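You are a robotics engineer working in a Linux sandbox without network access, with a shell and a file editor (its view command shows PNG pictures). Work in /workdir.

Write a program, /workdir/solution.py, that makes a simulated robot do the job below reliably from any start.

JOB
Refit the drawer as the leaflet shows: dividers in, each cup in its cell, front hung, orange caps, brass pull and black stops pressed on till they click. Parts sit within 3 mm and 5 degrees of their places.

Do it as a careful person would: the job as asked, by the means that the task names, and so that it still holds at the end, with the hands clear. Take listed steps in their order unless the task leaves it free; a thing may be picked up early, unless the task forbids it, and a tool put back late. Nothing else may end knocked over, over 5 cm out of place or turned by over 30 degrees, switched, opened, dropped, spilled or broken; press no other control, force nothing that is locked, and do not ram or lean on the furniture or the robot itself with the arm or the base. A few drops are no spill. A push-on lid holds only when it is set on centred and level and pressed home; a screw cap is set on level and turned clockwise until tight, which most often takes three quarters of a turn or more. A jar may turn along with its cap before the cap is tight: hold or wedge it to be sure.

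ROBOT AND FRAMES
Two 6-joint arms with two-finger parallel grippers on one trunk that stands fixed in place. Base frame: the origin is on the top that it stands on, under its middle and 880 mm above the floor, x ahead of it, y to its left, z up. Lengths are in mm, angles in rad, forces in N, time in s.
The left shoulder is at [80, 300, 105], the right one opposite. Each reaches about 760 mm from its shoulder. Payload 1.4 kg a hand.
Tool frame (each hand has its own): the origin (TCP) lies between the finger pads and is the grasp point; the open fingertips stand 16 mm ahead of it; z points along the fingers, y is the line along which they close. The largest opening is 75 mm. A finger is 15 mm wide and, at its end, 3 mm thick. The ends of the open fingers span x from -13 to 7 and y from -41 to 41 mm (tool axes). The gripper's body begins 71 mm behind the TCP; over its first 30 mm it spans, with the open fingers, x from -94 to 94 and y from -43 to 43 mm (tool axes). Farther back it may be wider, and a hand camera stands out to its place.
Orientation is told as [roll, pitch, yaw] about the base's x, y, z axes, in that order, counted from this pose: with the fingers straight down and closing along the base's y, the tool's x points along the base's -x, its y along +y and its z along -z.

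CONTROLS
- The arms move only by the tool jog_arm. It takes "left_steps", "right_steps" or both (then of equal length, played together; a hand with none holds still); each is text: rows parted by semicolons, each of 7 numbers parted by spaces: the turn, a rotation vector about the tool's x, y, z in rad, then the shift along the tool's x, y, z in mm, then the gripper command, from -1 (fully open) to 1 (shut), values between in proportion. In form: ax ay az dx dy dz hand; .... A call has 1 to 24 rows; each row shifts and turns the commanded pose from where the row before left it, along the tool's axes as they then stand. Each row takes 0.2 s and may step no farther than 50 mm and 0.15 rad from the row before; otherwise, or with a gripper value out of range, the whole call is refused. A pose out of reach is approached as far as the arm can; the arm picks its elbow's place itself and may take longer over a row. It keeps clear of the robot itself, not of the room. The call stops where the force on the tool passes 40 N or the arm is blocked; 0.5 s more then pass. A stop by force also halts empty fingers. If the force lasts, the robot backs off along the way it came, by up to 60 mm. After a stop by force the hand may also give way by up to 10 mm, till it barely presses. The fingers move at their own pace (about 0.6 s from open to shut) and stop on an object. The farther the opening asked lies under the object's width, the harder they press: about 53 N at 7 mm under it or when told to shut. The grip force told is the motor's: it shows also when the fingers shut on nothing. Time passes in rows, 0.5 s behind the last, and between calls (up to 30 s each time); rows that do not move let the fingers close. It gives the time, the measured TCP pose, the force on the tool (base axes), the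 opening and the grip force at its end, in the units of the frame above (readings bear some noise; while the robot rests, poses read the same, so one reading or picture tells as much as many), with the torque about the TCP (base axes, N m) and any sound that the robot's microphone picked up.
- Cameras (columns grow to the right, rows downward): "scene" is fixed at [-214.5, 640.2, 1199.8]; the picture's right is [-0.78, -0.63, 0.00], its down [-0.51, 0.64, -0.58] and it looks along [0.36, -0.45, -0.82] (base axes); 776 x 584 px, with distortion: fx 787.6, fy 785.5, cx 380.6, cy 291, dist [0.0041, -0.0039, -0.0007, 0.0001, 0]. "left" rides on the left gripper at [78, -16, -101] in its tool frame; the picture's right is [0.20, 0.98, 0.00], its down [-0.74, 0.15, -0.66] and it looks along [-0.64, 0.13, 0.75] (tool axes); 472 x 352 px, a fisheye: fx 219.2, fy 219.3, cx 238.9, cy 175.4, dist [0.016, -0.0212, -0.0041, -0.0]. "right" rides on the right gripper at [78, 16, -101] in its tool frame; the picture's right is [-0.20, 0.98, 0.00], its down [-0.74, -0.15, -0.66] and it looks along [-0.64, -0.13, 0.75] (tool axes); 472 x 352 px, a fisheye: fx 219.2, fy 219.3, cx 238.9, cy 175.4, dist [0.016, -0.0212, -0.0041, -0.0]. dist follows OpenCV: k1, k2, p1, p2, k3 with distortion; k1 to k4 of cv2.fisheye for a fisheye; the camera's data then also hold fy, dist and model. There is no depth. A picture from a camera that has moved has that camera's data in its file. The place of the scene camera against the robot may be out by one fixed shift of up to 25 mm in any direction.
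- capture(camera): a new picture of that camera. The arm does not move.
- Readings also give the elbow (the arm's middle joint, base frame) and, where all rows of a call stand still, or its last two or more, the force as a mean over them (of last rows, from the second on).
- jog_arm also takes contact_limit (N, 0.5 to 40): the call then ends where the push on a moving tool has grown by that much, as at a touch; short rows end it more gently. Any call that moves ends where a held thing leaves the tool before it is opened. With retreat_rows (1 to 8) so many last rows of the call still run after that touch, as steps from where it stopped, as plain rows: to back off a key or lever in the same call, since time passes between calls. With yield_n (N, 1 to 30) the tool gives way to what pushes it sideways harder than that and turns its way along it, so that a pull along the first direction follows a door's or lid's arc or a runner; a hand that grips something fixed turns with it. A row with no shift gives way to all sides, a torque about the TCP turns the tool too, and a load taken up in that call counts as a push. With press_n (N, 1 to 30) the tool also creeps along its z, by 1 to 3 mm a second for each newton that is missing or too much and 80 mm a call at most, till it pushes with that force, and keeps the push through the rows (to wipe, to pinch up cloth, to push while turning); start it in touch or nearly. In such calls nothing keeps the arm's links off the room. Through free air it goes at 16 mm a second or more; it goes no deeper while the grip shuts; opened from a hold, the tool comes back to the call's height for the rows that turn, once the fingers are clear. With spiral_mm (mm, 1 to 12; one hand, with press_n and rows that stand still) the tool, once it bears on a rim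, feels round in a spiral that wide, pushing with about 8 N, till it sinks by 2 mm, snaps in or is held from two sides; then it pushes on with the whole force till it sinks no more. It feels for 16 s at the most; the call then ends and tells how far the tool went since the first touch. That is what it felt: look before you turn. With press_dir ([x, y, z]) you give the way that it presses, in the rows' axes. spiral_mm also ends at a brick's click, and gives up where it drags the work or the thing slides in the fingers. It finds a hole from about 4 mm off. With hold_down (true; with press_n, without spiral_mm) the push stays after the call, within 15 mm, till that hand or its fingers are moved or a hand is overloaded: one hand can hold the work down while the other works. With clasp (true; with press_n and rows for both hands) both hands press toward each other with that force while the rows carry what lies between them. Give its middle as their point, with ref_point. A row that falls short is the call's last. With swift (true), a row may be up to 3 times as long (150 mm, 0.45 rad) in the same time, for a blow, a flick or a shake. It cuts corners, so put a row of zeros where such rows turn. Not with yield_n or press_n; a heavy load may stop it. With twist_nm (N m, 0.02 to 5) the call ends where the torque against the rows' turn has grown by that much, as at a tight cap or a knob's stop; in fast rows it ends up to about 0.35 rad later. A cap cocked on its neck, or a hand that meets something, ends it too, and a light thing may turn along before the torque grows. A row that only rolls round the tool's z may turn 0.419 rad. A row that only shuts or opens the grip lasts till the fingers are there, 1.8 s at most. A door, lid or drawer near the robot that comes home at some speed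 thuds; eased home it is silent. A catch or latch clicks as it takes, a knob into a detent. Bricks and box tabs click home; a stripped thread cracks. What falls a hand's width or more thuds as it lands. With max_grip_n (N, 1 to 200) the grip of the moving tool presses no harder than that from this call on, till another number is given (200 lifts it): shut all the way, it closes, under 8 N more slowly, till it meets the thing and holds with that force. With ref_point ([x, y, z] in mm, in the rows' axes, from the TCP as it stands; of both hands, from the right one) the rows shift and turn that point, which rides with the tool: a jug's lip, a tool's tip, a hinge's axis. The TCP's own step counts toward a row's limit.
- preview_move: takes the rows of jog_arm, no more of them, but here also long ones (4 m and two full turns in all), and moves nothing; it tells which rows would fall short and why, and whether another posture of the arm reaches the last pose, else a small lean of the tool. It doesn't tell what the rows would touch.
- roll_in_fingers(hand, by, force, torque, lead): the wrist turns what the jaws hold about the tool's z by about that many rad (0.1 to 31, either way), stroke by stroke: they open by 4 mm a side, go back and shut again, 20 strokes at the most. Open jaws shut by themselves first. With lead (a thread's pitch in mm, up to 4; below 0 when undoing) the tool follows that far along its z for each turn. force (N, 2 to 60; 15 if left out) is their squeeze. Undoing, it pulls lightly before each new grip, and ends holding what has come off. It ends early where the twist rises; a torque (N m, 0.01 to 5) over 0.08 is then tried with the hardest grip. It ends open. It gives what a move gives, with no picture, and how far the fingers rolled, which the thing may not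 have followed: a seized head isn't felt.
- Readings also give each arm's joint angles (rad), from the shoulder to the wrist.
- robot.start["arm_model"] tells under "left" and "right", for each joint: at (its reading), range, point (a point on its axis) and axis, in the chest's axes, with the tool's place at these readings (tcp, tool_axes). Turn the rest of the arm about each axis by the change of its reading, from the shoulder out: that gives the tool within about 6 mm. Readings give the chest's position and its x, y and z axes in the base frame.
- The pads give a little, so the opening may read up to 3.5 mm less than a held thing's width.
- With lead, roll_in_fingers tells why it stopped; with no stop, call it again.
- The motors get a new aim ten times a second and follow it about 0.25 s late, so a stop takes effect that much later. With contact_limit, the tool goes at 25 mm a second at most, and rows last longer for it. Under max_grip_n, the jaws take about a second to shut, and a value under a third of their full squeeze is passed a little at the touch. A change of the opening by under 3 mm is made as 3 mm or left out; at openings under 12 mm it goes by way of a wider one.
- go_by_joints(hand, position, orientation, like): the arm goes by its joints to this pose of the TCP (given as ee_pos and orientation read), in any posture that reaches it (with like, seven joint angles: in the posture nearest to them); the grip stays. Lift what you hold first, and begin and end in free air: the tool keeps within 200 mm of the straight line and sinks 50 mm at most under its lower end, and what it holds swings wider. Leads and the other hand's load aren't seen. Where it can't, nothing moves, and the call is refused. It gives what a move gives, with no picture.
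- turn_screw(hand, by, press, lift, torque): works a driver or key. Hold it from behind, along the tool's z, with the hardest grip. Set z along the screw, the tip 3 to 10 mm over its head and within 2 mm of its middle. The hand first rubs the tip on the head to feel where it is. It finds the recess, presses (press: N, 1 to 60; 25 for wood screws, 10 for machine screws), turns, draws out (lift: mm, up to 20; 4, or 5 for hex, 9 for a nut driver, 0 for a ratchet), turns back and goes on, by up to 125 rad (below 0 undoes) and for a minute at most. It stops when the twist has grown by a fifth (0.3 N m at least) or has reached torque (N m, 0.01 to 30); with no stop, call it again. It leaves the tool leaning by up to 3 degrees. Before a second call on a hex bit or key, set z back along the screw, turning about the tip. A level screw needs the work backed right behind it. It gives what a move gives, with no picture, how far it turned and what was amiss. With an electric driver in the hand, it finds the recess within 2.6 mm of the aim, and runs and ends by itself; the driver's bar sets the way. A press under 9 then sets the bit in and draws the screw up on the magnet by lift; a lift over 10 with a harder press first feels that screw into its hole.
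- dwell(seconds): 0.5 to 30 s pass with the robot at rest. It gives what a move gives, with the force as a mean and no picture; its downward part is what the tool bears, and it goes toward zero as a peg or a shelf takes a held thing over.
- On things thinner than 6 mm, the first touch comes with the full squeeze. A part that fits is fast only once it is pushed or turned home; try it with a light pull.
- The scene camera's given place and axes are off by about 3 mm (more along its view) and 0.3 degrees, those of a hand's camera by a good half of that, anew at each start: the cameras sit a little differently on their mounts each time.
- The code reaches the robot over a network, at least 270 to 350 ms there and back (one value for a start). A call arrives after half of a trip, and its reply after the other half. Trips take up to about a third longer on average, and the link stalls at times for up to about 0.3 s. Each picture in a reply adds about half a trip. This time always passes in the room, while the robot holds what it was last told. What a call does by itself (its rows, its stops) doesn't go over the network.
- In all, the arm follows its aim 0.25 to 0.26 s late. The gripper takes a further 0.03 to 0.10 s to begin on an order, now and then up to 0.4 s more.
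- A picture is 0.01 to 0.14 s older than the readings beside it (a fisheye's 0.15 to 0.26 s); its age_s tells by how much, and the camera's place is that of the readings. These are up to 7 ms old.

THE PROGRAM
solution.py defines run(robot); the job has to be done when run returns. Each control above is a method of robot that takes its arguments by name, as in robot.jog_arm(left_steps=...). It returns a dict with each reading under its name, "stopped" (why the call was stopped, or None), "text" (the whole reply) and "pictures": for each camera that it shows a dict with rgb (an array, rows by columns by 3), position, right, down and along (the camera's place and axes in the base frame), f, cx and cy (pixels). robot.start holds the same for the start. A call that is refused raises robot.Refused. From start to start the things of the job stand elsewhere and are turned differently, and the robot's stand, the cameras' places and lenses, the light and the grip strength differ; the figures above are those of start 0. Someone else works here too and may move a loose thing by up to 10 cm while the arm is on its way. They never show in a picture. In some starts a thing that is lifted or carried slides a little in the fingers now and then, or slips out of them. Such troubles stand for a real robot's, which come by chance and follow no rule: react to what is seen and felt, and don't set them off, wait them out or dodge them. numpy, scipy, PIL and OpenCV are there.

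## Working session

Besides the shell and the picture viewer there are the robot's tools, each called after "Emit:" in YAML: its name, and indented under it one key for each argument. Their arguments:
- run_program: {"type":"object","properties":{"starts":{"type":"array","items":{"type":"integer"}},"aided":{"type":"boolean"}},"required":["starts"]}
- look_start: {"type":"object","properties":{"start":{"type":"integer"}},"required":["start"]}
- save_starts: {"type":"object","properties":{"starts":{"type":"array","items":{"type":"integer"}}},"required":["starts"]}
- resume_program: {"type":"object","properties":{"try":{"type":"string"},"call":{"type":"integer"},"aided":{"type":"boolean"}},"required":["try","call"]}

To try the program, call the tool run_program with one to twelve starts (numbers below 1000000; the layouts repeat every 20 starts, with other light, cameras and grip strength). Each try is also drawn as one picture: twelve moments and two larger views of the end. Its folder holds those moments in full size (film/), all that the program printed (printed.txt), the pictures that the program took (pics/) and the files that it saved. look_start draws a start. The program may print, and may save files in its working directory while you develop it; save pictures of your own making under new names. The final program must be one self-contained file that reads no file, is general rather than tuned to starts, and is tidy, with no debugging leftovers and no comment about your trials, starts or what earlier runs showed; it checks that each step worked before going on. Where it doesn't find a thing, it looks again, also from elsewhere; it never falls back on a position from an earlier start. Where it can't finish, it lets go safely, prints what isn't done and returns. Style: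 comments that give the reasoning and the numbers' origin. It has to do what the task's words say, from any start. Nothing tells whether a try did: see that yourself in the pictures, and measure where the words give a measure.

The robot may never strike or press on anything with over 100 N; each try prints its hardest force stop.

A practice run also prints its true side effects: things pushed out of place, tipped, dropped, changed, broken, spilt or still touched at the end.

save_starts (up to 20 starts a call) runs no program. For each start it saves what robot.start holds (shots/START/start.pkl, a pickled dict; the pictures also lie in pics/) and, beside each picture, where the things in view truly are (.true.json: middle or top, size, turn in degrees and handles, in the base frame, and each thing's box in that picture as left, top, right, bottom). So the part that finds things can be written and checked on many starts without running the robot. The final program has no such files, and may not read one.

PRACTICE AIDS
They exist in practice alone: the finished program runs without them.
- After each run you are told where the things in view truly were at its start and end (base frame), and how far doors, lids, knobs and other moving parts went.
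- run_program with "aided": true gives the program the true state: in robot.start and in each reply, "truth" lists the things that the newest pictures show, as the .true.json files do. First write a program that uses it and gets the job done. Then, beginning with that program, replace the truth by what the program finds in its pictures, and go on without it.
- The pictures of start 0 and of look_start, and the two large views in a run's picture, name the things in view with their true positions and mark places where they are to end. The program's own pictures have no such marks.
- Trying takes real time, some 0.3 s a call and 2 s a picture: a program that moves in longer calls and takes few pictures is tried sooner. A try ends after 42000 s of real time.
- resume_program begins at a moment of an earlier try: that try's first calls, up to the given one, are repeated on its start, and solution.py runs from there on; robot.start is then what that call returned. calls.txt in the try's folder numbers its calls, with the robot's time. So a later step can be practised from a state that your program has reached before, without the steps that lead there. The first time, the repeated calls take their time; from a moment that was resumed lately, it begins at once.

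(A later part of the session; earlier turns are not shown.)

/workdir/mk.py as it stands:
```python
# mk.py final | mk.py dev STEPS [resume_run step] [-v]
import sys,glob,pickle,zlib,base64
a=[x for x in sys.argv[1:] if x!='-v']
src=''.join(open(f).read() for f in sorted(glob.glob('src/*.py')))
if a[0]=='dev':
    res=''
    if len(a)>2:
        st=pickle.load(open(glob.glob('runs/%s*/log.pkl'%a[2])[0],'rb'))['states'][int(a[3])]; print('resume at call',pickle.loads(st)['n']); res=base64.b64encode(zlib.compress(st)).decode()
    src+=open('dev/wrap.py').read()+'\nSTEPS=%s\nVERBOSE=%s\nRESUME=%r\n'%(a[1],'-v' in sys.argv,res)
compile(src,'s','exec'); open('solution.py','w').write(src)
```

```bash
cd /workdir && wc -l src/*.py mk.py dev/*.py && cat src/a_geometry.py src/b_kit.py
```

```text
  164 src/a_geometry.py
  123 src/b_kit.py
  160 src/c_vision.py
  326 src/d_arm.py
  164 src/e_bench.py
  142 src/f_skills.py
   48 src/g_job.py
   10 mk.py
   38 dev/base.py
   42 dev/cam.py
   11 dev/exp1.py
   15 dev/exp2.py
   23 dev/exp3.py
   17 dev/exp4.py
   19 dev/exp5.py
   52 dev/feat.py
    6 dev/fl.py
   27 dev/harness.py
   39 dev/kinfit.py
   41 dev/ld.py
   13 dev/leaf.py
   34 dev/mdl.py
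   16 dev/mont.py
   32 dev/offl.py
    9 dev/pv.py
    5 dev/t.py
  145 dev/trk.py
   82 dev/wrap.py
 1803 total
import itertools

import cv2
import numpy as np
from scipy.ndimage import gaussian_filter1d, uniform_filter1d
from scipy.spatial.transform import Rotation

inv = np.linalg.inv
norm = np.linalg.norm
RNG = np.random.default_rng(0)
SIDES = (-1, 1)


class Setback(Exception):
    """A step did not work; the caller may look again and try anew."""


# ---------------------------------------------------------------- poses
# Poses are 4 x 4 matrices, and most helpers also take stacks of them.

def frame(shift=(0, 0, 0), turn=(0, 0, 0)):
    """The pose with this shift and this rotation vector."""
    shift, turn = np.broadcast_arrays(np.asarray(shift, float), np.asarray(turn, float))
    pose = np.zeros(shift.shape[:-1] + (4, 4))
    rotation = Rotation.from_rotvec(turn.reshape(-1, 3).copy())
    pose[..., :3, :3] = rotation.as_matrix().reshape(shift.shape + (3,))
    pose[..., :3, 3] = shift
    pose[..., 3, 3] = 1
    return pose


def upright(x, y, z, yaw=0.0):
    return frame((x, y, z), (0, 0, yaw))


def raised(pose, height):
    return frame((0, 0, height)) @ pose


def turn_of(matrix):
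    return Rotation.from_matrix(matrix.reshape(-1, 3, 3)).as_rotvec().reshape(matrix.shape[:-1])


def gap(a, b):
    """Shift and turn, in the outer frame's axes, that take pose a to pose b."""
    turn = turn_of(b[..., :3, :3] @ np.swapaxes(a[..., :3, :3], -1, -2))
    return np.concatenate([b[..., :3, 3] - a[..., :3, 3], turn], -1)


def motion(step, centre):
    """The rigid motion that turns by step[3:] about centre and shifts by step[:3]."""
    return frame(centre + step[:3], step[3:]) @ frame(-centre)


def carry(pose, points):
    return points @ np.swapaxes(pose[..., :3, :3], -1, -2) + pose[..., None, :3, 3]


DOWN = frame(turn=(0, np.pi, 0))        # the tool with its fingers straight down


def hand_pose(point, yaw, tilt):
    """Fingers down, leaning about their closing line so that they point away from the camera."""
    return upright(*point, yaw) @ frame(turn=(0, -tilt, 0)) @ DOWN


# ---------------------------------------------------------------- things

class Thing:
    """A rigid body: edges to match in pictures, and blocks that hide and obstruct."""

    def __init__(self, name):
        self.name = name
        self.pose = np.eye(4)
        self.lines = np.zeros((0, 2, 3))    # short straight pieces of its edges
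        self.posts = []                     # round uprights, whose outline depends on the eye
        self.blocks = np.zeros((0, 6, 4))   # convex solids, six planes each
        self.corners = np.zeros((0, 8, 3))
        self.skin = np.zeros((0, 3))        # points along the blocks' edges

    def line(self, *points):
        """Edges through the points, in pieces short enough to look straight in a fisheye."""
            ends = np.linspace(a, b, max(1, round(norm(np.subtract(a, b)) / 12)) + 1)
            self.lines = np.concatenate([self.lines, np.stack([ends[:-1], ends[1:]], 1)])

    def ring(self, x, y, z, radius):
        angles = np.linspace(0, 2 * np.pi, 13 if radius > 5 else 7)
        reach = radius / np.cos(angles[1] / 2)      # so that each piece touches the circle
        self.line(*[(x + reach * np.cos(a), y + reach * np.sin(a), z) for a in angles])

    def block(self, xs, ys, zs, end_xs=None, end_ys=None, spacing=12):
        """A box; with end_xs or end_ys it tapers to these ranges at its second z."""
        ranges = (xs, ys), (end_xs or xs, end_ys or ys)
        corners = np.array([(ranges[k][0][i], ranges[k][1][j], zs[k])
                            for i, j, k in np.ndindex(2, 2, 2)], float).reshape(2, 2, 2, 3)
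        middle = corners.mean((0, 1, 2))
        planes, skin = [], [self.skin]
        for axis in range(3):
            faces = np.moveaxis(corners, axis, 0).reshape(2, 4, 3)
            for face in faces:
                normal = np.cross(face[3] - face[0], face[2] - face[1])
                normal *= np.sign(normal @ (face[0] - middle)) / norm(normal)
                planes.append([*normal, -normal @ face[0]])
            skin += [np.linspace(a, b, int(norm(a - b) / spacing) + 2) for a, b in zip(*faces)]
        self.blocks = np.concatenate([self.blocks, [planes]])
        self.corners = np.concatenate([self.corners, corners.reshape(1, 8, 3)])
        skin = np.concatenate(skin)
        self.skin = skin[np.unique(np.round(skin / 2), axis=0, return_index=True)[1]]

    def box(self, xs, ys, zs):
        """A block with all its edges."""
        self.block(xs, ys, zs)
        for z in zs:
            self.line(*[(xs[i], ys[j], z) for i, j in ((0, 0), (0, 1), (1, 1), (1, 0), (0, 0))])
        for x, y in itertools.product(xs, ys):
            self.line((x, y, zs[0]), (x, y, zs[1]))

    def post(self, x, y, zs, radius):
        self.posts.append((x, y, zs, radius))
        half = 0.7 * radius                         # a square inside the circle
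        self.block((x - half, x + half), (y - half, y + half), zs)

    def edges(self, eye):
        """Its edge pieces in the kit's frame, with the posts' outlines as seen from eye."""
        eye = carry(inv(self.pose), eye[None])[0]
        pieces = [self.lines]
        for x, y, zs, radius in self.posts:
            bearing = np.arctan2(eye[1] - y, eye[0] - x)
            spread = np.arccos(radius / max(np.hypot(eye[0] - x, eye[1] - y), radius))
            pieces += [[[(x + radius * np.cos(a), y + radius * np.sin(a), z) for z in zs]]
                       for a in (bearing - spread, bearing + spread)]
        return carry(self.pose, np.concatenate(pieces))

    def solids(self):
        return self.blocks @ inv(self.pose)


def solids_of(things):
    return np.concatenate([thing.solids() for thing in things])


def room(points, solids):
    """For each point its distance from the nearest solid, a little short at corners."""
    planes = np.swapaxes(solids, 0, 1).astype(np.float32)
    flat = points.reshape(-1, 3).astype(np.float32)
    outside = flat @ planes[0, :, :3].T + planes[0, :, 3]
    for plane in planes[1:]:
        np.maximum(outside, flat @ plane[:, :3].T + plane[:, 3], out=outside)
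    return outside.min(1).reshape(points.shape[:-1])


def hidden(points, eye, solids):
    """Which points lie behind a solid. These shrink a little, so as not to hide their own edges."""
    enter = np.zeros((len(points), len(solids)), np.float32)
    leave = np.ones_like(enter)
    for plane in np.swapaxes(solids, 0, 1):
        here = (points @ plane[:, :3].T + plane[:, 3] + 0.15).astype(np.float32)
        fall = here - (plane[:, :3] @ eye + plane[:, 3] + 0.15).astype(np.float32)
        cut = here / np.where(np.abs(fall) < 1e-6, 1e-6, fall)
        enter = np.where(fall > -1e-6, np.maximum(enter, cut), enter)
        leave = np.where(fall > -1e-6, leave, np.minimum(leave, cut))
    return (enter < leave).any(1)


# ---------------------------------------------------------------- the kit
# Sizes are the kit's own, in mm. The kit's frame has its origin on the table under the
# drawer's middle, x toward the drawer's back and z up.

BOARD, FLOOR, RIM = 16.0, 30.0, 85.8        # heights: work board, drawer floor, wall tops
LONG_GROOVES, SHORT_GROOVES = (34, -34), (-90, -30, 30, 90)
FRONT_STUDS = [(-87, -126), (-87, 126)]
BACK_STUDS = [(108, -120), (108, 120)]
STUD_TOP = 99.0


def spans(half, cuts, width):
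    """What is left of -half..half between cuts of this width."""
    ends = [-half] + [c + s * width / 2 for c in sorted(cuts) for s in SIDES] + [half]
    return list(zip(ends[::2], ends[1::2]))


def make_drawer():
    """200 x 300 inside; 8 mm walls lined with 4 mm plates, whose 6.6 mm gaps are the grooves."""
    drawer = Thing("drawer")
    outline = [(112, 162), (112, -162), (-112, -162), (-112, 162), (112, 162)]
    for z in (24, RIM):
        drawer.line(*[(x, y, z) for x, y in outline])
    drawer.block((-112, 112), (-162, 162), (BOARD, FLOOR))
    for x, y in outline[1:]:
        drawer.line((x, y, 24), (x, y, RIM))
    for s in SIDES:
        drawer.block((104 * s, 112 * s), (-162, 162), (FLOOR, RIM))
        drawer.block((-112, 112), (154 * s, 162 * s), (FLOOR, RIM))
        for a, b in spans(150, SHORT_GROOVES, 6.6):
            drawer.block((100 * s, 104 * s), (a, b), (FLOOR, RIM - 2))
            drawer.line((100 * s, a, RIM - 5), (100 * s, a, FLOOR), (100 * s, b, FLOOR),
                        (100 * s, b, RIM - 5))
            drawer.line((100 * s, a + 3, RIM), (100 * s, b - 3, RIM))
        for a, b in spans(100, LONG_GROOVES, 6.6):
            drawer.block((a, b), (150 * s, 154 * s), (FLOOR, RIM - 2))
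            drawer.line((a, 150 * s, RIM - 5), (a, 150 * s, FLOOR), (b, 150 * s, FLOOR),
                        (b, 150 * s, RIM - 5))
            drawer.line((a + 3, 150 * s, RIM), (b - 3, 150 * s, RIM))
        # The corner blocks that carry the front's studs.
        drawer.block((-100, -75), (114 * s, 150 * s), (FLOOR, RIM))
        drawer.line((-75, 114 * s, FLOOR), (-75, 114 * s, RIM))
        for z in (FLOOR, RIM):
            drawer.line((-100, 114 * s, z), (-75, 114 * s, z), (-75, 150 * s, z))
    for x, y in FRONT_STUDS:
        drawer.post(x, y, (RIM, STUD_TOP - 1), 2.9)
    for x, y in BACK_STUDS:
        drawer.post(x, y, (RIM, STUD_TOP - 3), 2.4)
    return drawer


def make_board():
    """The work board with the blocks that hold the drawer and the leaflet's plinth."""
    board = Thing("board")
    board.block((-147, 323), (-430, 430), (0, BOARD))
    board.line((200, -430, BOARD), (-147, -430, BOARD), (-147, 430, BOARD), (200, 430, BOARD))
    board.block((-1000, 1000), (-1000, 1000), (-50, 0))
    board.block((123, 200), (-200, 200), (BOARD, 61))
    for s in SIDES:
        board.block((-87, -37), (162 * s, 177 * s), (BOARD, 38))
        board.block((43, 93), (162 * s, 177 * s), (BOARD, 38))
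    return board


def make_leaflet():
    """It leans back by 30 degrees; its frame has z up the sheet and x into it."""
    leaflet = Thing("leaflet")
    leaflet.block((0, 60), (-210, 210), (0, 320))
    leaflet.pose = frame((125, 0, 60), (0, np.pi / 6, 0))
    return leaflet


def make_hand(opening):
    """A gripper in its tool frame: wedge fingers that flare on the side away from the camera."""
    hand = Thing("hand")
    for s in SIDES:
        def across(thickness):
            return s * opening / 2, s * (opening / 2 + thickness)
        hand.block((-6, 5), across(3), (16, 0), (-13, 7), across(6), spacing=6)
        hand.block((-13, 7), across(6), (0, -45), (-47, 10), across(19), spacing=8)
        hand.block((-47, 10), across(19), (-45, -72), (-94, 11), across(27), spacing=20)
    hand.block((-94, 3), (-46, 46), (-72, -100), spacing=30)
    hand.block((-76, -12), (-32, 32), (-100, -260), spacing=60)
    return hand


class Part(Thing):
    """A thing to fit. Its frame has z up and its origin in the middle of its underside."""

    def __init__(self, name, size):
        super().__init__(name)
        self.size = np.array(size, float)
        # Errors of place are judged at the corners of its underside.
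        self.marks = np.array([(i, j, 0) for i in SIDES for j in SIDES]) * self.size / 2
        self.turns = (0, np.pi)         # turns about z that leave it looking the same
        self.squeeze = 200              # N; 200 is the full grip
        self.known = False              # its pose is measured and it has not been touched since
        self.grips = []                 # tool poses in its frame, with the width between the pads

    def add_grips(self, height, widths, tilts, point=(0, 0)):
        """Grips from above; widths maps the hand's yaw to the part's width that way."""
        self.grips += [(hand_pose((*point, height), yaw, tilt), width, tilt)
                       for yaw, width in widths.items() for tilt in tilts]


def make_divider(name, length, notches, notch_z):
    """6 x 36 mm strips with 6.6 mm notches that reach half way, from notch_z."""
    part = Part(name, (length, 6, 36))
    part.block((-length / 2, length / 2), (-3, 3), (18, 36 - notch_z))
    for y in (-3, 3):
        part.line((-length / 2, y, notch_z), (-length / 2, y, 36 - notch_z),
                  (length / 2, y, 36 - notch_z), (length / 2, y, notch_z))
    for a, b in spans(length / 2, notches, 6.6):
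        part.block((a, b), (-3, 3), (18, notch_z))
        part.line(*[(x, y, notch_z) for x, y in ((a, -3), (b, -3), (b, 3), (a, 3), (a, -3))])
    for x, y in itertools.product(notches, (-3, 3)):
        part.line((x - 3.3, y, notch_z), (x - 3.3, y, 18), (x + 3.3, y, 18), (x + 3.3, y, notch_z))
    for s in SIDES:
        part.line((s * length / 2, -3, 36 - notch_z), (s * length / 2, 3, 36 - notch_z))
    part.add_grips(27, {0: 6, np.pi: 6}, np.radians([10, 15, 20, 25]))
    return part
```

```bash
cd /workdir && cat src/d_arm.py
```

```text
# ---------------------------------------------------------------- arms

JOINTS = [0, 1, 3, 4, 5, 6]     # the readings' third angle is always zero
ROW_TIME = 0.2

# Per joint, from the shoulder out.
STIFFNESS = np.array([85, 85, 85, 10, 10, 10]) * 1e3        # N mm per rad of command error
FRICTION = np.array([7, 20, 19, 13, 10, 15]) * 1e-3         # rad of command error before it moves
PLAY = np.array([2.9, 0.8, 0.5, 1.7, 1.7, 2.3]) * 1e-3      # rad that the link trails the motor
DELAY = np.array([0.08, 0.08, 0.08, 0.2, 0.2, 0.2])         # s that it trails a moving command

# What the pictures teach about an arm, and how far each figure may be out at first: the base's
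# shift and turn against the kit, the joints' zeros, their sag per 100 mm of the hand's lever,
# the camera's seat, and an error of each joint that holds only near the present posture.
BASE, ZERO, SAG, SEAT, NEAR = (slice(i, i + 6) for i in range(0, 30, 6))
DOUBT = np.array([30, 30, 8, 0.02, 0.02, 0.08] + [0.01, 0.02, 0.02, 0.045, 0.045, 0.045]
                 + [1e-4, 0.004, 0.004, 0.015, 0.015, 0.005] + [1.5, 1.5, 2, 0.003, 0.003, 0.003]
                 + [0.0015, 0.0015, 0.0015, 0.0025, 0.0025, 0.0025])
VIEW_NOISE = spread_of([0.15] * 3, [0.001] * 3)     # what the edge model itself is out by


class Arm:
    """One arm. Its angles are the motors' readings, less the play."""

    def __init__(self, robot, side):
        self.robot, self.side = robot, side
        start, model = robot.start, robot.start["arm_model"][side]
        chest = np.array(start["chest position"])
        self.rest = np.array(model["at"])[JOINTS]
        self.limits = np.array(model["range"])[JOINTS].T
        self.points = np.array(model["point"])[JOINTS] + chest
        self.axes = np.array(model["axis"])[JOINTS]
        self.axes /= norm(self.axes, axis=1, keepdims=True)
        self.screws = np.zeros((6, 4, 4))
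        self.screws[:, :3, :3] = np.cross(np.eye(3), self.axes[:, None])
        self.screws[:, :3, 3] = np.cross(self.points, self.axes)
        self.rest_tool = frame(model["tcp"] + chest, turn_of(np.array(model["tool_axes"]).T))
        self.lens = Lens(start["pictures"][side])
        self.mount = inv(self.told_pose(start)) @ camera_pose(start["pictures"][side])
        self.state, self.spread = np.zeros(30), np.diag(DOUBT ** 2)
        self.state[0] = -300        # first guess: the drawer is amid the space that both hands reach
        self.motors, self.play = np.array(start[side + "_joint angles"])[JOINTS], np.zeros(6)
        self.lags = np.array([-FRICTION - PLAY, FRICTION + PLAY])   # command less angle, per way
        self.load, self.in_hand, self.hand_opening = None, None, None
        self.forearm = Thing("forearm")
        self.forearm.block((-40, 300), (-45, 45), (-45, 70), spacing=60)
        self.read(start)
        self.command, self.synced, self.asked_opening = self.motors, False, self.opening
        self.seen_at = self.home = self.angles

    # -- kinematics

    def chain(self, angles):
        """The model's tool pose and Jacobian in the robot's frame, and the joints' places."""
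        change = (angles - self.rest)[..., None, None]
        steps = (np.eye(4) + np.sin(change) * self.screws
                 + (1 - np.cos(change)) * (self.screws @ self.screws))
        links = [steps[..., 0, :, :]]
        for joint in range(1, 6):
            links.append(links[-1] @ steps[..., joint, :, :])
        tool, links = links[-1] @ self.rest_tool, np.stack(links, -3)
        axes = (links[..., :3, :3] @ self.axes[..., None])[..., 0]
        places = carry(links, self.points[:, None])[..., 0, :]
        slopes = np.concatenate([np.cross(axes, tool[..., None, :3, 3] - places), axes], -1)
        return tool, np.swapaxes(slopes, -1, -2), places

    def model(self, angles):
        return self.chain(angles)[0]

    def tool(self, angles=None, state=None):
        """Where the tool truly is, in the kit's frame, by what the pictures have taught."""
        angles = self.angles if angles is None else angles
        state = self.state if state is None else state
        levers = (self.chain(angles)[1][..., 2, :] - self.chain(self.rest)[1][2]) / 100
        true = angles + state[..., ZERO] + state[..., SAG] * levers + state[..., NEAR]
        return self.base(state) @ self.model(true)

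    @staticmethod
    def base(state):
        return frame(turn=state[..., 3:6]) @ frame(state[..., :3])

    def seat(self, state=None):
        seat = (self.state if state is None else state)[..., SEAT]
        return self.mount @ frame(seat[..., :3], seat[..., 3:])

    def camera(self, state=None):
        return self.tool(state=state) @ self.seat(state)

    def slopes(self, angles):
        """The Jacobian in the kit's axes."""
        return np.kron(np.eye(2), self.base(self.state)[:3, :3]) @ self.chain(angles + self.state[ZERO])[1]

    def solve(self, pose, guess=None):
        """Angles that put the tool at pose; not a number where there are none."""
        if guess is None:
            # Turn the resting posture toward the pose, and its last joint to the pose's yaw.
            local = inv(self.base(self.state)) @ pose
            offset = carry(local, np.array([[-44.0, 0, -180]]))[..., 0, :] - self.points[0]
            bearing = np.arctan2(offset[..., 1], offset[..., 0])
            yaw = np.arctan2(-local[..., 0, 1], local[..., 1, 1])
            guess = np.broadcast_to(self.rest, bearing.shape + (6,)).copy()
            guess[..., 0] = bearing * self.axes[0, 2]
            guess[..., 5] = (yaw - bearing + np.pi) % (2 * np.pi) - np.pi
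        angles = np.broadcast_to(guess, pose.shape[:-2] + (6,)).copy()
        for _ in range(16):
            error = gap(self.tool(angles), pose)[..., None]
            step = np.linalg.solve(self.slopes(angles) + 1e-9 * np.eye(6), error)[..., 0]
            size = np.abs(step).max(-1, keepdims=True)
            angles += step * np.minimum(1, 0.4 / (size + 1e-12))
            if size.max() < 2e-5:
                break
        return np.where(size < 1e-3, angles, np.nan)

    def margin(self, angles):
        """How far the nearest joint is from its limit; -1 where there are no angles."""
        free = np.minimum(angles - self.limits[0], self.limits[1] - angles).min(-1)
        return np.nan_to_num(free, nan=-1.0)

    def elbow_room(self, angles):
        """Roughly, the mm that hand and camera have to spare from the own base and upper arm."""
        tool, _, places = self.chain(angles)
        points = carry(tool, np.array([(0, 0, -100), self.mount[:3, 3]]))
        spare = []
        for low, high in ((places[..., 0, :] * (1, 1, 0), places[..., 1, :]),
                          (places[..., 1, :], places[..., 2, :])):
            bone, offset = (high - low)[..., None, :], points - low[..., None, :]
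            share = ((offset * bone).sum(-1) / (bone ** 2).sum(-1)).clip(0, 1)
            spare.append((norm(offset - share[..., None] * bone, axis=-1) - (115, 70)).min(-1))
        return np.minimum(*spare)

    # -- learning from pictures

    def camera_slopes(self):
        return gap(self.camera(), self.camera(self.state + 1e-5 * np.eye(30))).T / 1e-5

    def camera_spread(self):
        """Let the near errors fade with the way gone, and tell how unsure the camera's pose is."""
        keep = np.ones(30)
        keep[NEAR] = np.exp(-norm(self.angles - self.seen_at) / 0.6 - 0.03)
        self.state, self.seen_at = self.state * keep, self.angles
        self.spread = self.spread * np.outer(keep, keep) + np.diag(DOUBT ** 2 * (1 - keep ** 2))
        slopes = self.camera_slopes()
        return slopes @ self.spread @ slopes.T + VIEW_NOISE

    def learn(self, camera, information):
        """A Kalman step, given the camera's likeliest pose after a picture."""
        before = self.state
        for _ in range(3):
            slopes = self.camera_slopes()
            spread = slopes @ self.spread @ slopes.T + VIEW_NOISE
            gain = self.spread @ slopes.T @ inv(spread)
            self.state = before + gain @ (gap(self.camera(), camera) + slopes @ (self.state - before))
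        self.spread = self.spread - gain @ (spread - inv(inv(spread) + information)) @ gain.T
        self.update_bodies()

    # -- readings

    def told_pose(self, reply):
        turn = Rotation.from_euler("xyz", reply[self.side + "_orientation"]).as_rotvec()
        return frame(reply[self.side + "_ee_pos"], turn) @ DOWN

    def read(self, reply):
        self.opening = reply[self.side + "_opening"]
        self.read_pose(self.told_pose(reply), np.array(reply[self.side + "_joint angles"])[JOINTS])

    def read_pose(self, told, motors):
        """Take the motors' angles from the told pose, which is steadier than their own readings."""
        for _ in range(3):
            tool, slopes, _ = self.chain(motors)
            motors = motors + np.linalg.solve(slopes, gap(tool, told))
        self.play = np.clip(self.play + motors - self.motors, -PLAY, PLAY)
        self.motors, self.angles = motors, motors - self.play
        self.update_bodies()

    def update_bodies(self):
        opening = round(self.opening)
        if opening != self.hand_opening:
            self.hand_opening, self.hand = opening, self.shape(opening)
            self.mask = self.lens.mask(make_hand(opening), self.mount)
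        self.hand.pose = self.tool()
        elbow, wrist = carry(self.base(self.state), self.chain(self.angles)[2][2:4])
        x, y, z = wrist - elbow
        self.forearm.pose = upright(*elbow, np.arctan2(y, x)) @ frame(turn=(0, -np.arctan2(z, np.hypot(x, y)), 0))
        if self.load:
            self.load.pose = self.hand.pose @ self.in_hand

    def bodies(self):
        return [self.hand, self.forearm]

    def shape(self, opening):
        """The gripper with its camera, a 20 mm cube on a stick."""
        hand = make_hand(opening)
        x, y, z = self.mount[:3, 3]
        hand.block((x - 13, x + 15), (y - 13, y + 13), (z + 9, z - 19), spacing=30)
        return hand

    def snap(self):
        picture = self.robot.capture(camera=self.side)["pictures"][self.side]
        self.read_pose(camera_pose(picture) @ inv(self.mount), self.motors)
        return picture["rgb"]

    # -- moving

    def rows(self, commands):
        poses = self.model(np.vstack([self.command, commands]))
        steps = inv(poses[:-1]) @ poses[1:]
        grip = np.full((len(steps), 1), np.clip(1 - self.asked_opening / 37.5, -1, 1))
        table = np.hstack([turn_of(steps[:, :3, :3]), steps[:, :3, 3], grip])
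        return {self.side + "_steps": "; ".join(" ".join("%.5f" % v for v in row) for row in table)}

    def can_follow(self, path):
        """Ask the robot, which knows best where it would meet itself."""
        try:
            return "fall short" not in self.robot.preview_move(**self.rows(path))["text"]
        except self.robot.Refused:
            return False

    def send(self, commands, **options):
        """Command these motor angles, one set a row. Gives the replies' text."""
        ends = np.vstack([self.command, np.clip(commands, *(self.limits + [[0.002], [-0.002]]))])
        steps = gap(self.model(ends[:-1]), self.model(ends[1:]))
        rows = np.maximum(norm(steps[:, :3], axis=1) / 46, norm(steps[:, 3:], axis=1) / 0.14)
        commands, text = np.vstack([np.linspace(a, b, int(n) + 2)[1:]   # a row's limits: 50, 0.15
                                    for a, b, n in zip(ends, ends[1:], rows)]), ""
        for first in range(0, len(commands), 24):
            chunk = commands[first:first + 24]
            try:
                reply = self.robot.jog_arm(**self.rows(chunk), **options)
            except self.robot.Refused as refusal:
                raise Setback("a move was refused: %s" % refusal)
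            self.command = chunk[-1]
            self.read(reply)
            text += reply["text"]
            if reply["stopped"] or "short" in reply["text"]:
                self.command, self.synced = self.motors, False
                raise Setback("the %s arm stopped: %s" % (self.side, reply["stopped"] or "no reach"))
        return text

    def sync(self):
        """In free air: set the command outright, since rows only tell changes of it."""
        pose = self.model(self.motors)
        turn = Rotation.from_matrix((pose @ DOWN)[:3, :3]).as_euler("xyz")
        try:
            reply = self.robot.go_by_joints(hand=self.side, position=pose[:3, 3].tolist(),
                                            orientation=turn.tolist(),
                                            like=np.insert(self.motors, 2, 0).tolist())
        except self.robot.Refused:
            return
        self.command, self.synced = self.motors, True
        self.read(reply)

    def follow(self, path, speed, settle=0, free=True):
        """Move along a path of angles at up to speed (mm/s), commanding ahead of the friction.

        In free air the lag that is left teaches how far ahead to command next time.
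        """
        path = np.vstack([self.angles, path])
        # The way of the farthest point of the hand or of a divider, about 200 mm out.
        steps = gap(self.model(path[:-1]), self.model(path[1:]))
        way = np.r_[0, np.cumsum(np.maximum(norm(steps[:, :3], axis=1),
                                            np.abs(np.diff(path, axis=0)).max(1) * 300) + 1e-6)]
        # An even pace with soft ends; these last longer for a fast move.
        even = np.ones(int(np.ceil(way[-1] / speed / ROW_TIME)))
        eased = np.r_[0, np.cumsum(np.convolve(even, np.ones(2 + (speed > 50) * 2)))]
        eased *= way[-1] / eased[-1]
        aims = np.stack([np.interp(eased, way, column) for column in path.T], 1)
        pace = np.vstack([aims[2:] - aims[:-2], np.zeros(6)]) / (2 * ROW_TIME)
        commands, sense, anchor = [], np.zeros(6), aims[0].copy()
        for aim, following, velocity in zip(aims[1:], np.vstack([aims[2:], aims[-1]]), pace):
            moving = np.abs(following - anchor) > 4e-4
            sense[moving], anchor[moving] = np.sign(following - anchor)[moving], following[moving]
            lag = np.where(sense > 0, self.lags[1], self.lags[0])
            commands.append(np.where(sense != 0, aim + lag + DELAY * velocity, self.command))
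        text = self.send(np.array(commands + commands[-1:] * settle))
        if free:
            for joint in np.flatnonzero(sense):
                left = np.clip(aims[-1, joint] - self.angles[joint], -0.02, 0.02)
                self.lags[int(sense[joint] > 0), joint] += left * (1 if settle else 0.4)
        return text

    def line(self, pose):
        """Angles along the straight way to a tool pose."""
        here = self.tool()
        step = gap(here, pose)
        shares = np.linspace(0, 1, int(norm(step[:3]) / 8) + 2)[1:, None]
        poses = frame(here[:3, 3] + shares * step[:3], shares * step[3:]) @ frame(-here[:3, 3]) @ here
        path = self.solve(poses, self.angles)
        if self.margin(path).min() < 0:
            raise Setback("the %s arm cannot reach" % self.side)
        return path

    def slide(self, pose, speed, settle=0, free=True):
        return self.follow(self.line(pose), speed, settle, free)

    def aim(self, pose, marks, tolerance):
        """Bring the marks (tool frame) to within tolerance of where pose would put them.

        A joint that is set going ends up to about 1.5 mrad off, so only those move that gain
        more than that costs. Height counts less than the place over the target.
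        """
        weight = np.array([1, 1, 0.3])
        for _ in range(8):
            here = carry(self.tool(), marks)
            error = (carry(pose, marks) - here) * weight
            if norm(error, axis=1).max() < tolerance:
                return
            slopes = (carry(self.tool(self.angles + 1e-4 * np.eye(6)), marks) - here) * weight / 1e-4
            slopes, error, options = slopes.reshape(6, -1).T, error.ravel(), []
            for chosen in list(itertools.product((0, 1), repeat=6))[1:]:
                used = slopes * chosen
                step = np.linalg.solve(used.T @ used + 400 * np.eye(6), used.T @ error)
                cost = ((error - used @ step) ** 2).sum() + (used ** 2).sum() * 0.0005 ** 2
                options.append((cost, step))
            self.follow([self.angles + min(options, key=lambda option: option[0])[1]], 25, settle=4)

    def relax(self):
        """Put each command in the middle of its joint's friction, so that nothing presses."""
        slack = self.angles + self.lags.mean(0)
        count = int(np.abs(slack - self.command).max() / 0.04) + 1
        return self.send(np.linspace(self.command, slack, count + 1)[1:])

    def set_opening(self, opening, **options):
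        self.asked_opening = opening
        return self.send(np.array([self.command] * 3), **options)
```

```bash
cd /workdir && cat src/c_vision.py src/e_bench.py
```

```text
# ---------------------------------------------------------------- pictures

def camera_pose(picture):
    pose = frame(picture["position"])
    u, _, vt = np.linalg.svd(np.array([picture["right"], picture["down"], picture["along"]]).T)
    pose[:3, :3] = u @ vt
    return pose


class Lens:
    """A hand camera's fisheye."""

    def __init__(self, picture):
        self.focal = np.array([picture["f"], picture["fy"]])
        self.centre = np.array([picture["cx"], picture["cy"]])
        self.dist = np.r_[np.asarray(picture["dist"])[::-1], 1]
        self.shape = picture["rgb"].shape[:2]

    def project(self, points):
        off_axis = norm(points[..., :2], axis=-1) + 1e-9
        angle = np.arctan2(off_axis, points[..., 2])
        bounded = np.minimum(angle, 1.2)            # the polynomial folds back farther out
        scale = angle * np.polyval(self.dist, bounded ** 2) / off_axis
        return points[..., :2] * scale[..., None] * self.focal + self.centre

    def mask(self, hand, mount):
        """The pixels that show the room: inside the image circle and beside the own hand."""
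        covered = np.zeros(self.shape, np.uint8)
        weights = np.linspace(0, 1, 5)[:, None, None, None]
        for corners in carry(inv(mount), hand.corners):
            filled = (corners[:, None] * weights + corners[None] * (1 - weights)).reshape(-1, 3)
            cv2.fillConvexPoly(covered, cv2.convexHull(self.project(filled).astype(np.int32)), 1)
        free = np.zeros(self.shape, np.uint8)
        cv2.circle(free, tuple(int(v) for v in self.centre), 228, 1, -1)
        free[:2] = free[-2:] = free[:, :2] = free[:, -2:] = 0
        return (free > 0) & (cv2.dilate(covered, np.ones((5, 5), np.uint8)) == 0)


class View:
    """A camera at a pose in the kit's frame, with or without a picture."""

    def __init__(self, lens, pose, mask, rgb=None):
        self.lens, self.pose, self.mask = lens, pose, mask
        if rgb is not None:
            # Logarithms make a contrast the same in light and shade; colour counts double,
            # since shadows change it little.
            self.logs = np.log(rgb.astype(np.float32) + 12)
            self.tones = 2 * self.logs - self.logs.mean(2, keepdims=True)

    def pixels(self, points):
        return self.lens.project((points - self.pose[:3, 3]) @ self.pose[:3, :3])

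    def shows(self, points, solids):
        """Which points are in the picture with nothing in front of them."""
        column, row = np.rint(self.pixels(points)).astype(int).T
        seen = self.mask[row.clip(0, self.mask.shape[0] - 1), column.clip(0, self.mask.shape[1] - 1)]
        seen[seen] = ~hidden(points[seen], self.pose[:3, 3], solids)
        return seen

    def visible_edges(self, things, solids):
        edges = np.concatenate([thing.edges(self.pose[:3, 3]) for thing in things])
        for share in (0.15, 0.85):
            edges = edges[self.shows(edges[:, 0] * share + edges[:, 1] * (1 - share), solids)]
        return edges[norm(self.pixels(edges[:, 0]) - self.pixels(edges[:, 1]), axis=1) > 2]

    def slopes(self, edges, centre):
        """Per edge piece: pixels that it moves sideways for each mm and rad of a motion about
        centre, its normal in the picture, and a weight that grows with its length there."""
        along = self.pixels(edges[:, 1]) - self.pixels(edges[:, 0])
        length = norm(along, axis=1) + 1e-9
        normal = along[:, ::-1] * (-1, 1) / length[:, None]
        middle = edges.mean(1)
        moves = self.pixels(middle[:, None] + 0.01 * np.eye(3)) - self.pixels(middle)[:, None]
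        slope = (moves * normal[:, None]).sum(2) / 0.01
        return np.hstack([slope, np.cross(middle - centre, slope)]), normal, np.minimum(length / 12, 1)

    def contrasts(self, edges, normal, reach, step):
        """Per edge piece: the contrast across it at offsets from -reach to reach pixels."""
        shares = np.linspace(0.12, 0.88, 7)[:, None]
        spots = self.pixels(edges[:, :1] * (1 - shares) + edges[:, 1:] * shares)
        offsets = np.arange(-reach - 1, reach + 1.01, step)
        grid = (spots[:, :, None] + offsets[:, None] * normal[:, None, None]).astype(np.float32)
        if not len(edges):
            return np.zeros((0, len(offsets) - round(2 / step)))
        tones = cv2.remap(self.tones, grid.reshape(-1, len(offsets), 2), None, cv2.INTER_CUBIC,
                          borderMode=cv2.BORDER_REPLICATE).reshape(*grid.shape[:3], 3).mean(1)
        span = round(2 / step)
        return norm(tones[:, span:] - tones[:, :-span], axis=2) / np.sqrt(3)


PIXEL_NOISE = 0.5       # how well one edge piece is located, in pixels


def probe(sights, move, centre, reach, step):
    """Slopes, weights and contrasts of the edges of all sights (view, edges) after a motion."""
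    found = []
    for view, edges in sights:
        edges = carry(move, edges)
        slopes, normal, weight = view.slopes(edges, centre)
        found.append((slopes, weight, view.contrasts(edges, normal, reach, step)))
    return [np.concatenate(column) for column in zip(*found)]


def rough_fit(sights, centre, spread):
    """Search the motions that the covariance spread allows, from blurred to sharp contrasts."""
    root = np.linalg.cholesky(spread)
    slopes = np.concatenate([view.slopes(edges, centre)[0] for view, edges in sights]) @ root
    blur = np.percentile(norm(slopes, axis=1), 80)
    reach = int(np.clip(3 * blur + 10, 12, 45))
    _, weight, contrast = probe(sights, np.eye(4), centre, reach, 1.0)
    contrast = contrast / (contrast + 0.15)         # a faint edge counts nearly like a strong one
    slopes, rows = slopes.astype(np.float32), np.arange(len(slopes)) * (2 * reach + 1)
    tries, scatter = RNG.normal(size=(3000, 6)).astype(np.float32), 0.5
    for width in np.geomspace(np.clip(blur / 3, 1, 3), 0.7, 7):
        ridge = gaussian_filter1d(contrast, width, axis=1)
        ridge = (ridge - uniform_filter1d(ridge, 21, axis=1)) * weight[:, None] * width
        ridge[:, [0, -1]] = 0
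        offsets = (tries @ slopes.T + (reach + 0.5)).astype(np.int32).clip(0, 2 * reach)
        score = ridge.ravel()[rows + offsets].sum(1) - 0.15 * (tries ** 2).sum(1)
        best = tries[np.argsort(-score)[:80]]
        noise = RNG.normal(size=(1600, 6)) * RNG.uniform(0.1, 1, (1600, 1)) * scatter
        tries = np.concatenate([best, np.repeat(best, 20, 0) + noise]).astype(np.float32)
        scatter *= 0.62
    return root @ best[0]


def register(sights, centre, spread):
    """Find the motion about centre that lays the edges on those in the pictures.

    Gives the motion (shift and turn), the information that the pictures hold about it, and the
    share of the edges' length that has found a partner.
    """
    if sum(len(edges) for _, edges in sights) < 4:
        return np.zeros(6), np.zeros((6, 6)), 0.0
    step = rough_fit(sights, centre, spread)
    for widths in ((1.5, 1.2, 1.0), (0.8, 0.6, 0.6, 0.6)):
        slopes, weight, contrast = probe(sights, motion(step, centre), centre + step[:3], 5, 0.5)
        before, here, after = contrast[:, :-2], contrast[:, 1:-1], contrast[:, 2:]
        peak = (here > before) & (here >= after) & (here > 0.03)
        shift = 0.5 * (before - after) / np.minimum(before - 2 * here + after, -1e-9)
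        place = (np.arange(1, contrast.shape[1] - 1) + np.where(peak, shift, 0)) * 0.5 - 5
        strength = np.where(peak, here / (here + 0.12), 0)
        rows, more = np.arange(len(slopes)), np.zeros(6)
        for width in widths:
            odds = strength * np.exp(-0.5 * ((place - (slopes @ more)[:, None]) / width) ** 2)
            partner = odds.argmax(1)
            trust = weight * odds[rows, partner] ** 2 / (odds.sum(1) + 1e-9)
            information = slopes.T @ (slopes * trust[:, None]) / PIXEL_NOISE ** 2
            pull = slopes.T @ (trust * place[rows, partner]) / PIXEL_NOISE ** 2
            more = np.linalg.solve(information + inv(spread), pull - inv(spread) @ step)
        step = gap(frame(centre), frame(centre + step[:3] + more[:3], more[3:]) @ frame(turn=step[3:]))
    return step, information, trust.sum() / weight.sum()


def spread_of(shifts, turns, axes=np.eye(3)):
    """The covariance of a pose with these standard errors along and about the given axes."""
    both = np.kron(np.eye(2), axes)
    return both @ np.diag(np.r_[shifts, turns] ** 2) @ both.T


# ---------------------------------------------------------------- looking and planning

LIMIT_MARGIN = 0.07     # rad kept from the joints' limits, for the commands that run ahead
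TRANSIT_ROOM = 14       # mm kept from everything on fast moves
FAST, SLOW = 160, 14    # mm/s: through free air, and close to the work


class Bench:
    """What is known of the kit and both arms, and how to look and move among it."""

    def __init__(self, robot, parts):
        self.left, self.right = Arm(robot, "left"), Arm(robot, "right")
        self.fixed = [make_drawer(), make_board(), make_leaflet()]
        self.parts = parts

    def other(self, arm):
        return self.right if arm is self.left else self.left

    def obstacles(self, arm, but=()):
        """The solids around an arm, not counting its own hand."""
        things = self.fixed + self.parts + self.other(arm).bodies()
        return solids_of([thing for thing in things if thing not in but])

    # -- pictures

    def look(self, arm):
        """Take a picture, and correct the arm's model by where the known things are in it."""
        rgb = arm.snap()
        spread = arm.camera_spread()
        view = View(arm.lens, arm.camera(), arm.mask, rgb)
        fit, pose, information = self.locate(arm, view, spread)
        if fit < GOOD_VIEW:
            # Try from other poses that the doubt allows; this is how the kit is first found.
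            start, tries = view.pose, 60 if spread[0, 0] > 10 ** 2 else 6
            for step in RNG.multivariate_normal(np.zeros(6), spread, tries):
                view.pose = motion(step, start[:3, 3]) @ start
                fit, pose, information = max((fit, pose, information),
                                             self.locate(arm, view, spread), key=lambda f: f[0])
                if fit >= GOOD_VIEW:
                    break
        view.located = fit >= FAIR_VIEW
        if view.located:
            arm.learn(pose, information)
        view.pose, view.arm = pose if view.located else arm.camera(), arm
        return view

    def locate(self, arm, view, spread):
        """The camera's pose that fits the picture best, searched near the view's present one."""
        landmarks = self.fixed + [part for part in self.parts if part.known]
        solids, pose = self.obstacles(arm), view.pose
        # One search reaches about 8 mm and 0.04 rad; after a long step, search again.
        scale = np.minimum(1, np.array([8, 8, 8, 0.04, 0.04, 0.04]) / np.sqrt(np.diag(spread)))
        spread = spread * np.outer(scale, scale)
        for _ in range(1 if scale.min() == 1 else 2):
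            sights = [(view, view.visible_edges(landmarks, solids))]
            step, information, fit = register(sights, view.pose[:3, 3], spread)
            view.pose = inv(motion(step, view.pose[:3, 3])) @ view.pose
        view.pose, pose = pose, view.pose
        return fit, pose, information

    def measure(self, part, views, spread):
        """Fit a part's pose to the views; spread is the doubt about it. Gives how well it fits."""
        sights = [(view, view.visible_edges([part], self.obstacles(view.arm))) for view in views]
        step, _, fit = register(sights, part.pose[:3, 3], spread)
        part.pose = motion(step, part.pose[:3, 3]) @ part.pose
        for arm in (self.left, self.right):
            if arm.load is part:
                arm.in_hand = inv(arm.hand.pose) @ part.pose
        return fit

    def viewpoints(self, arm, part, spread, views=()):
        """Postures from which an arm's camera adds most to the views of a part, best first."""
        count = 3000
        centre = carry(part.pose, part.size[None] * (0, 0, 0.5))[0]
        tools = (frame(turn=RNG.uniform(-np.pi, np.pi, (count, 1)) * (0, 0, 1))
                 @ frame(turn=RNG.uniform(-0.7, 0.3, (count, 1)) * (0, 1, 0)) @ DOWN)
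        # The part is to appear beside or below the fingers, 130 to 320 mm away.
        spots = RNG.uniform((-1.1, -0.7, 1), (1.1, 0.4, 1), (count, 3))
        spots *= RNG.uniform(130, 320, (count, 1)) / norm(spots, axis=1, keepdims=True)
        tools[:, :3, 3] = centre - carry(tools @ arm.seat(), spots[:, None])[:, 0]
        angles = arm.solve(tools)
        usable = np.flatnonzero(arm.margin(angles) > LIMIT_MARGIN)
        usable = usable[arm.elbow_room(angles[usable]) > 10]
        skins = carry(tools[usable], arm.hand.skin)
        solids = self.obstacles(arm)
        usable = usable[(room(skins, solids).min(1) > TRANSIT_ROOM + 6)
                        & (room(skins, solids_of(self.other(arm).bodies())).min(1) > 35)
                        # Each arm stays on its own side, so that they never cross.
                        & ((tools[usable, 1, 3] - centre[1]) * np.sign(arm.points[0, 1]) > -60)]

        def told(view):
            edges = view.visible_edges([part], self.obstacles(view.arm) if view in views else solids)
            slopes, _, weight = view.slopes(edges, part.pose[:3, 3])
            return slopes.T @ (slopes * weight[:, None])

        known, costs = inv(spread) + sum(told(view) for view in views), []
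        for index in usable:
            doubt = np.diag(inv(known + told(View(arm.lens, tools[index] @ arm.seat(), arm.mask))))
            error = np.sqrt(doubt[:3].sum() + doubt[3:].sum() * (part.size.max() / 3) ** 2)
            costs.append(error * (1 + 0.15 * norm(angles[index] - arm.angles)))
        return angles[usable[np.argsort(costs)]]

    def view_of(self, arm, part, spread, views=()):
        """Go to a good viewpoint and look."""
        for angles in self.viewpoints(arm, part, spread, views)[:6]:
            path = self.route(arm, angles)
            if path is not None:
                self.travel(arm, path)
                return self.look(arm)
        raise Setback("no way to look at the %s" % part.name)

    # -- routes

    def route(self, arm, goal):
        """A path of angles to goal that keeps hand and load clear, or None.

        It is the straight one, bent by two sine waves per joint, which a random search adapts.
        """
        skin = arm.hand.skin
        if arm.load:
            skin = np.vstack([skin, carry(arm.in_hand, arm.load.skin)])
        solids, start = self.obstacles(arm, but=[arm.load]), arm.angles
        span = norm(goal - start)
        shares = np.linspace(0, 1, int(np.clip(span / 0.08, 8, 23)))[:, None]
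        waves = np.sin(np.pi * shares * (1, 2))
        straight = start + shares * (goal - start)
        low = np.minimum(arm.limits[0] + LIMIT_MARGIN, np.minimum(start, goal))
        high = np.maximum(arm.limits[1] - LIMIT_MARGIN, np.maximum(start, goal))

        def spare(paths):
            return np.stack([room(carry(arm.tool(paths), skin), solids).min(-1) - TRANSIT_ROOM,
                             arm.elbow_room(paths) / 2], -1)

        # Where an end is tight, the path may be as tight near that end.
        ends = np.minimum(spare(straight[[0, -1]]) - 1, 0)
        fade = np.clip(1 - shares * span / 0.5, 0, 1)
        allowed = np.minimum(ends[0] * fade, ends[1] * fade[::-1])
        bends, scatter = np.zeros((1, 2, 6)), np.array([0.25, 0.2, 0.2, 0.25, 0.2, 0.45])
        for _ in range(9):
            paths = np.clip(straight + waves @ bends, low, high)
            short = np.maximum(allowed - spare(paths), 0)
            order = np.argsort(short.sum((1, 2)) + 8 * norm(bends, axis=(1, 2)))
            if short[order[0]].max() < 1:
                break
            best = bends[order[:4]]
            noise = RNG.normal(size=(32, 2, 6)) * scatter * [[1], [0.5]]
            bends, scatter = np.concatenate([best, best[RNG.integers(len(best), size=32)] + noise]), scatter * 0.8
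        path, short = paths[order[0], 1:], short[order[0]]
        return path if short[:, 0].max() < TRANSIT_ROOM / 3 and arm.can_follow(path) else None

    def travel(self, arm, path):
        if path is None:
            raise Setback("the %s arm finds no clear way" % arm.side)
        if not arm.synced:
            arm.sync()
        arm.follow(path, FAST)

    def go(self, arm, angles):
        if norm(angles - arm.angles) > 0.03:
            self.travel(arm, self.route(arm, angles))


GOOD_VIEW, FAIR_VIEW = 0.22, 0.15
```

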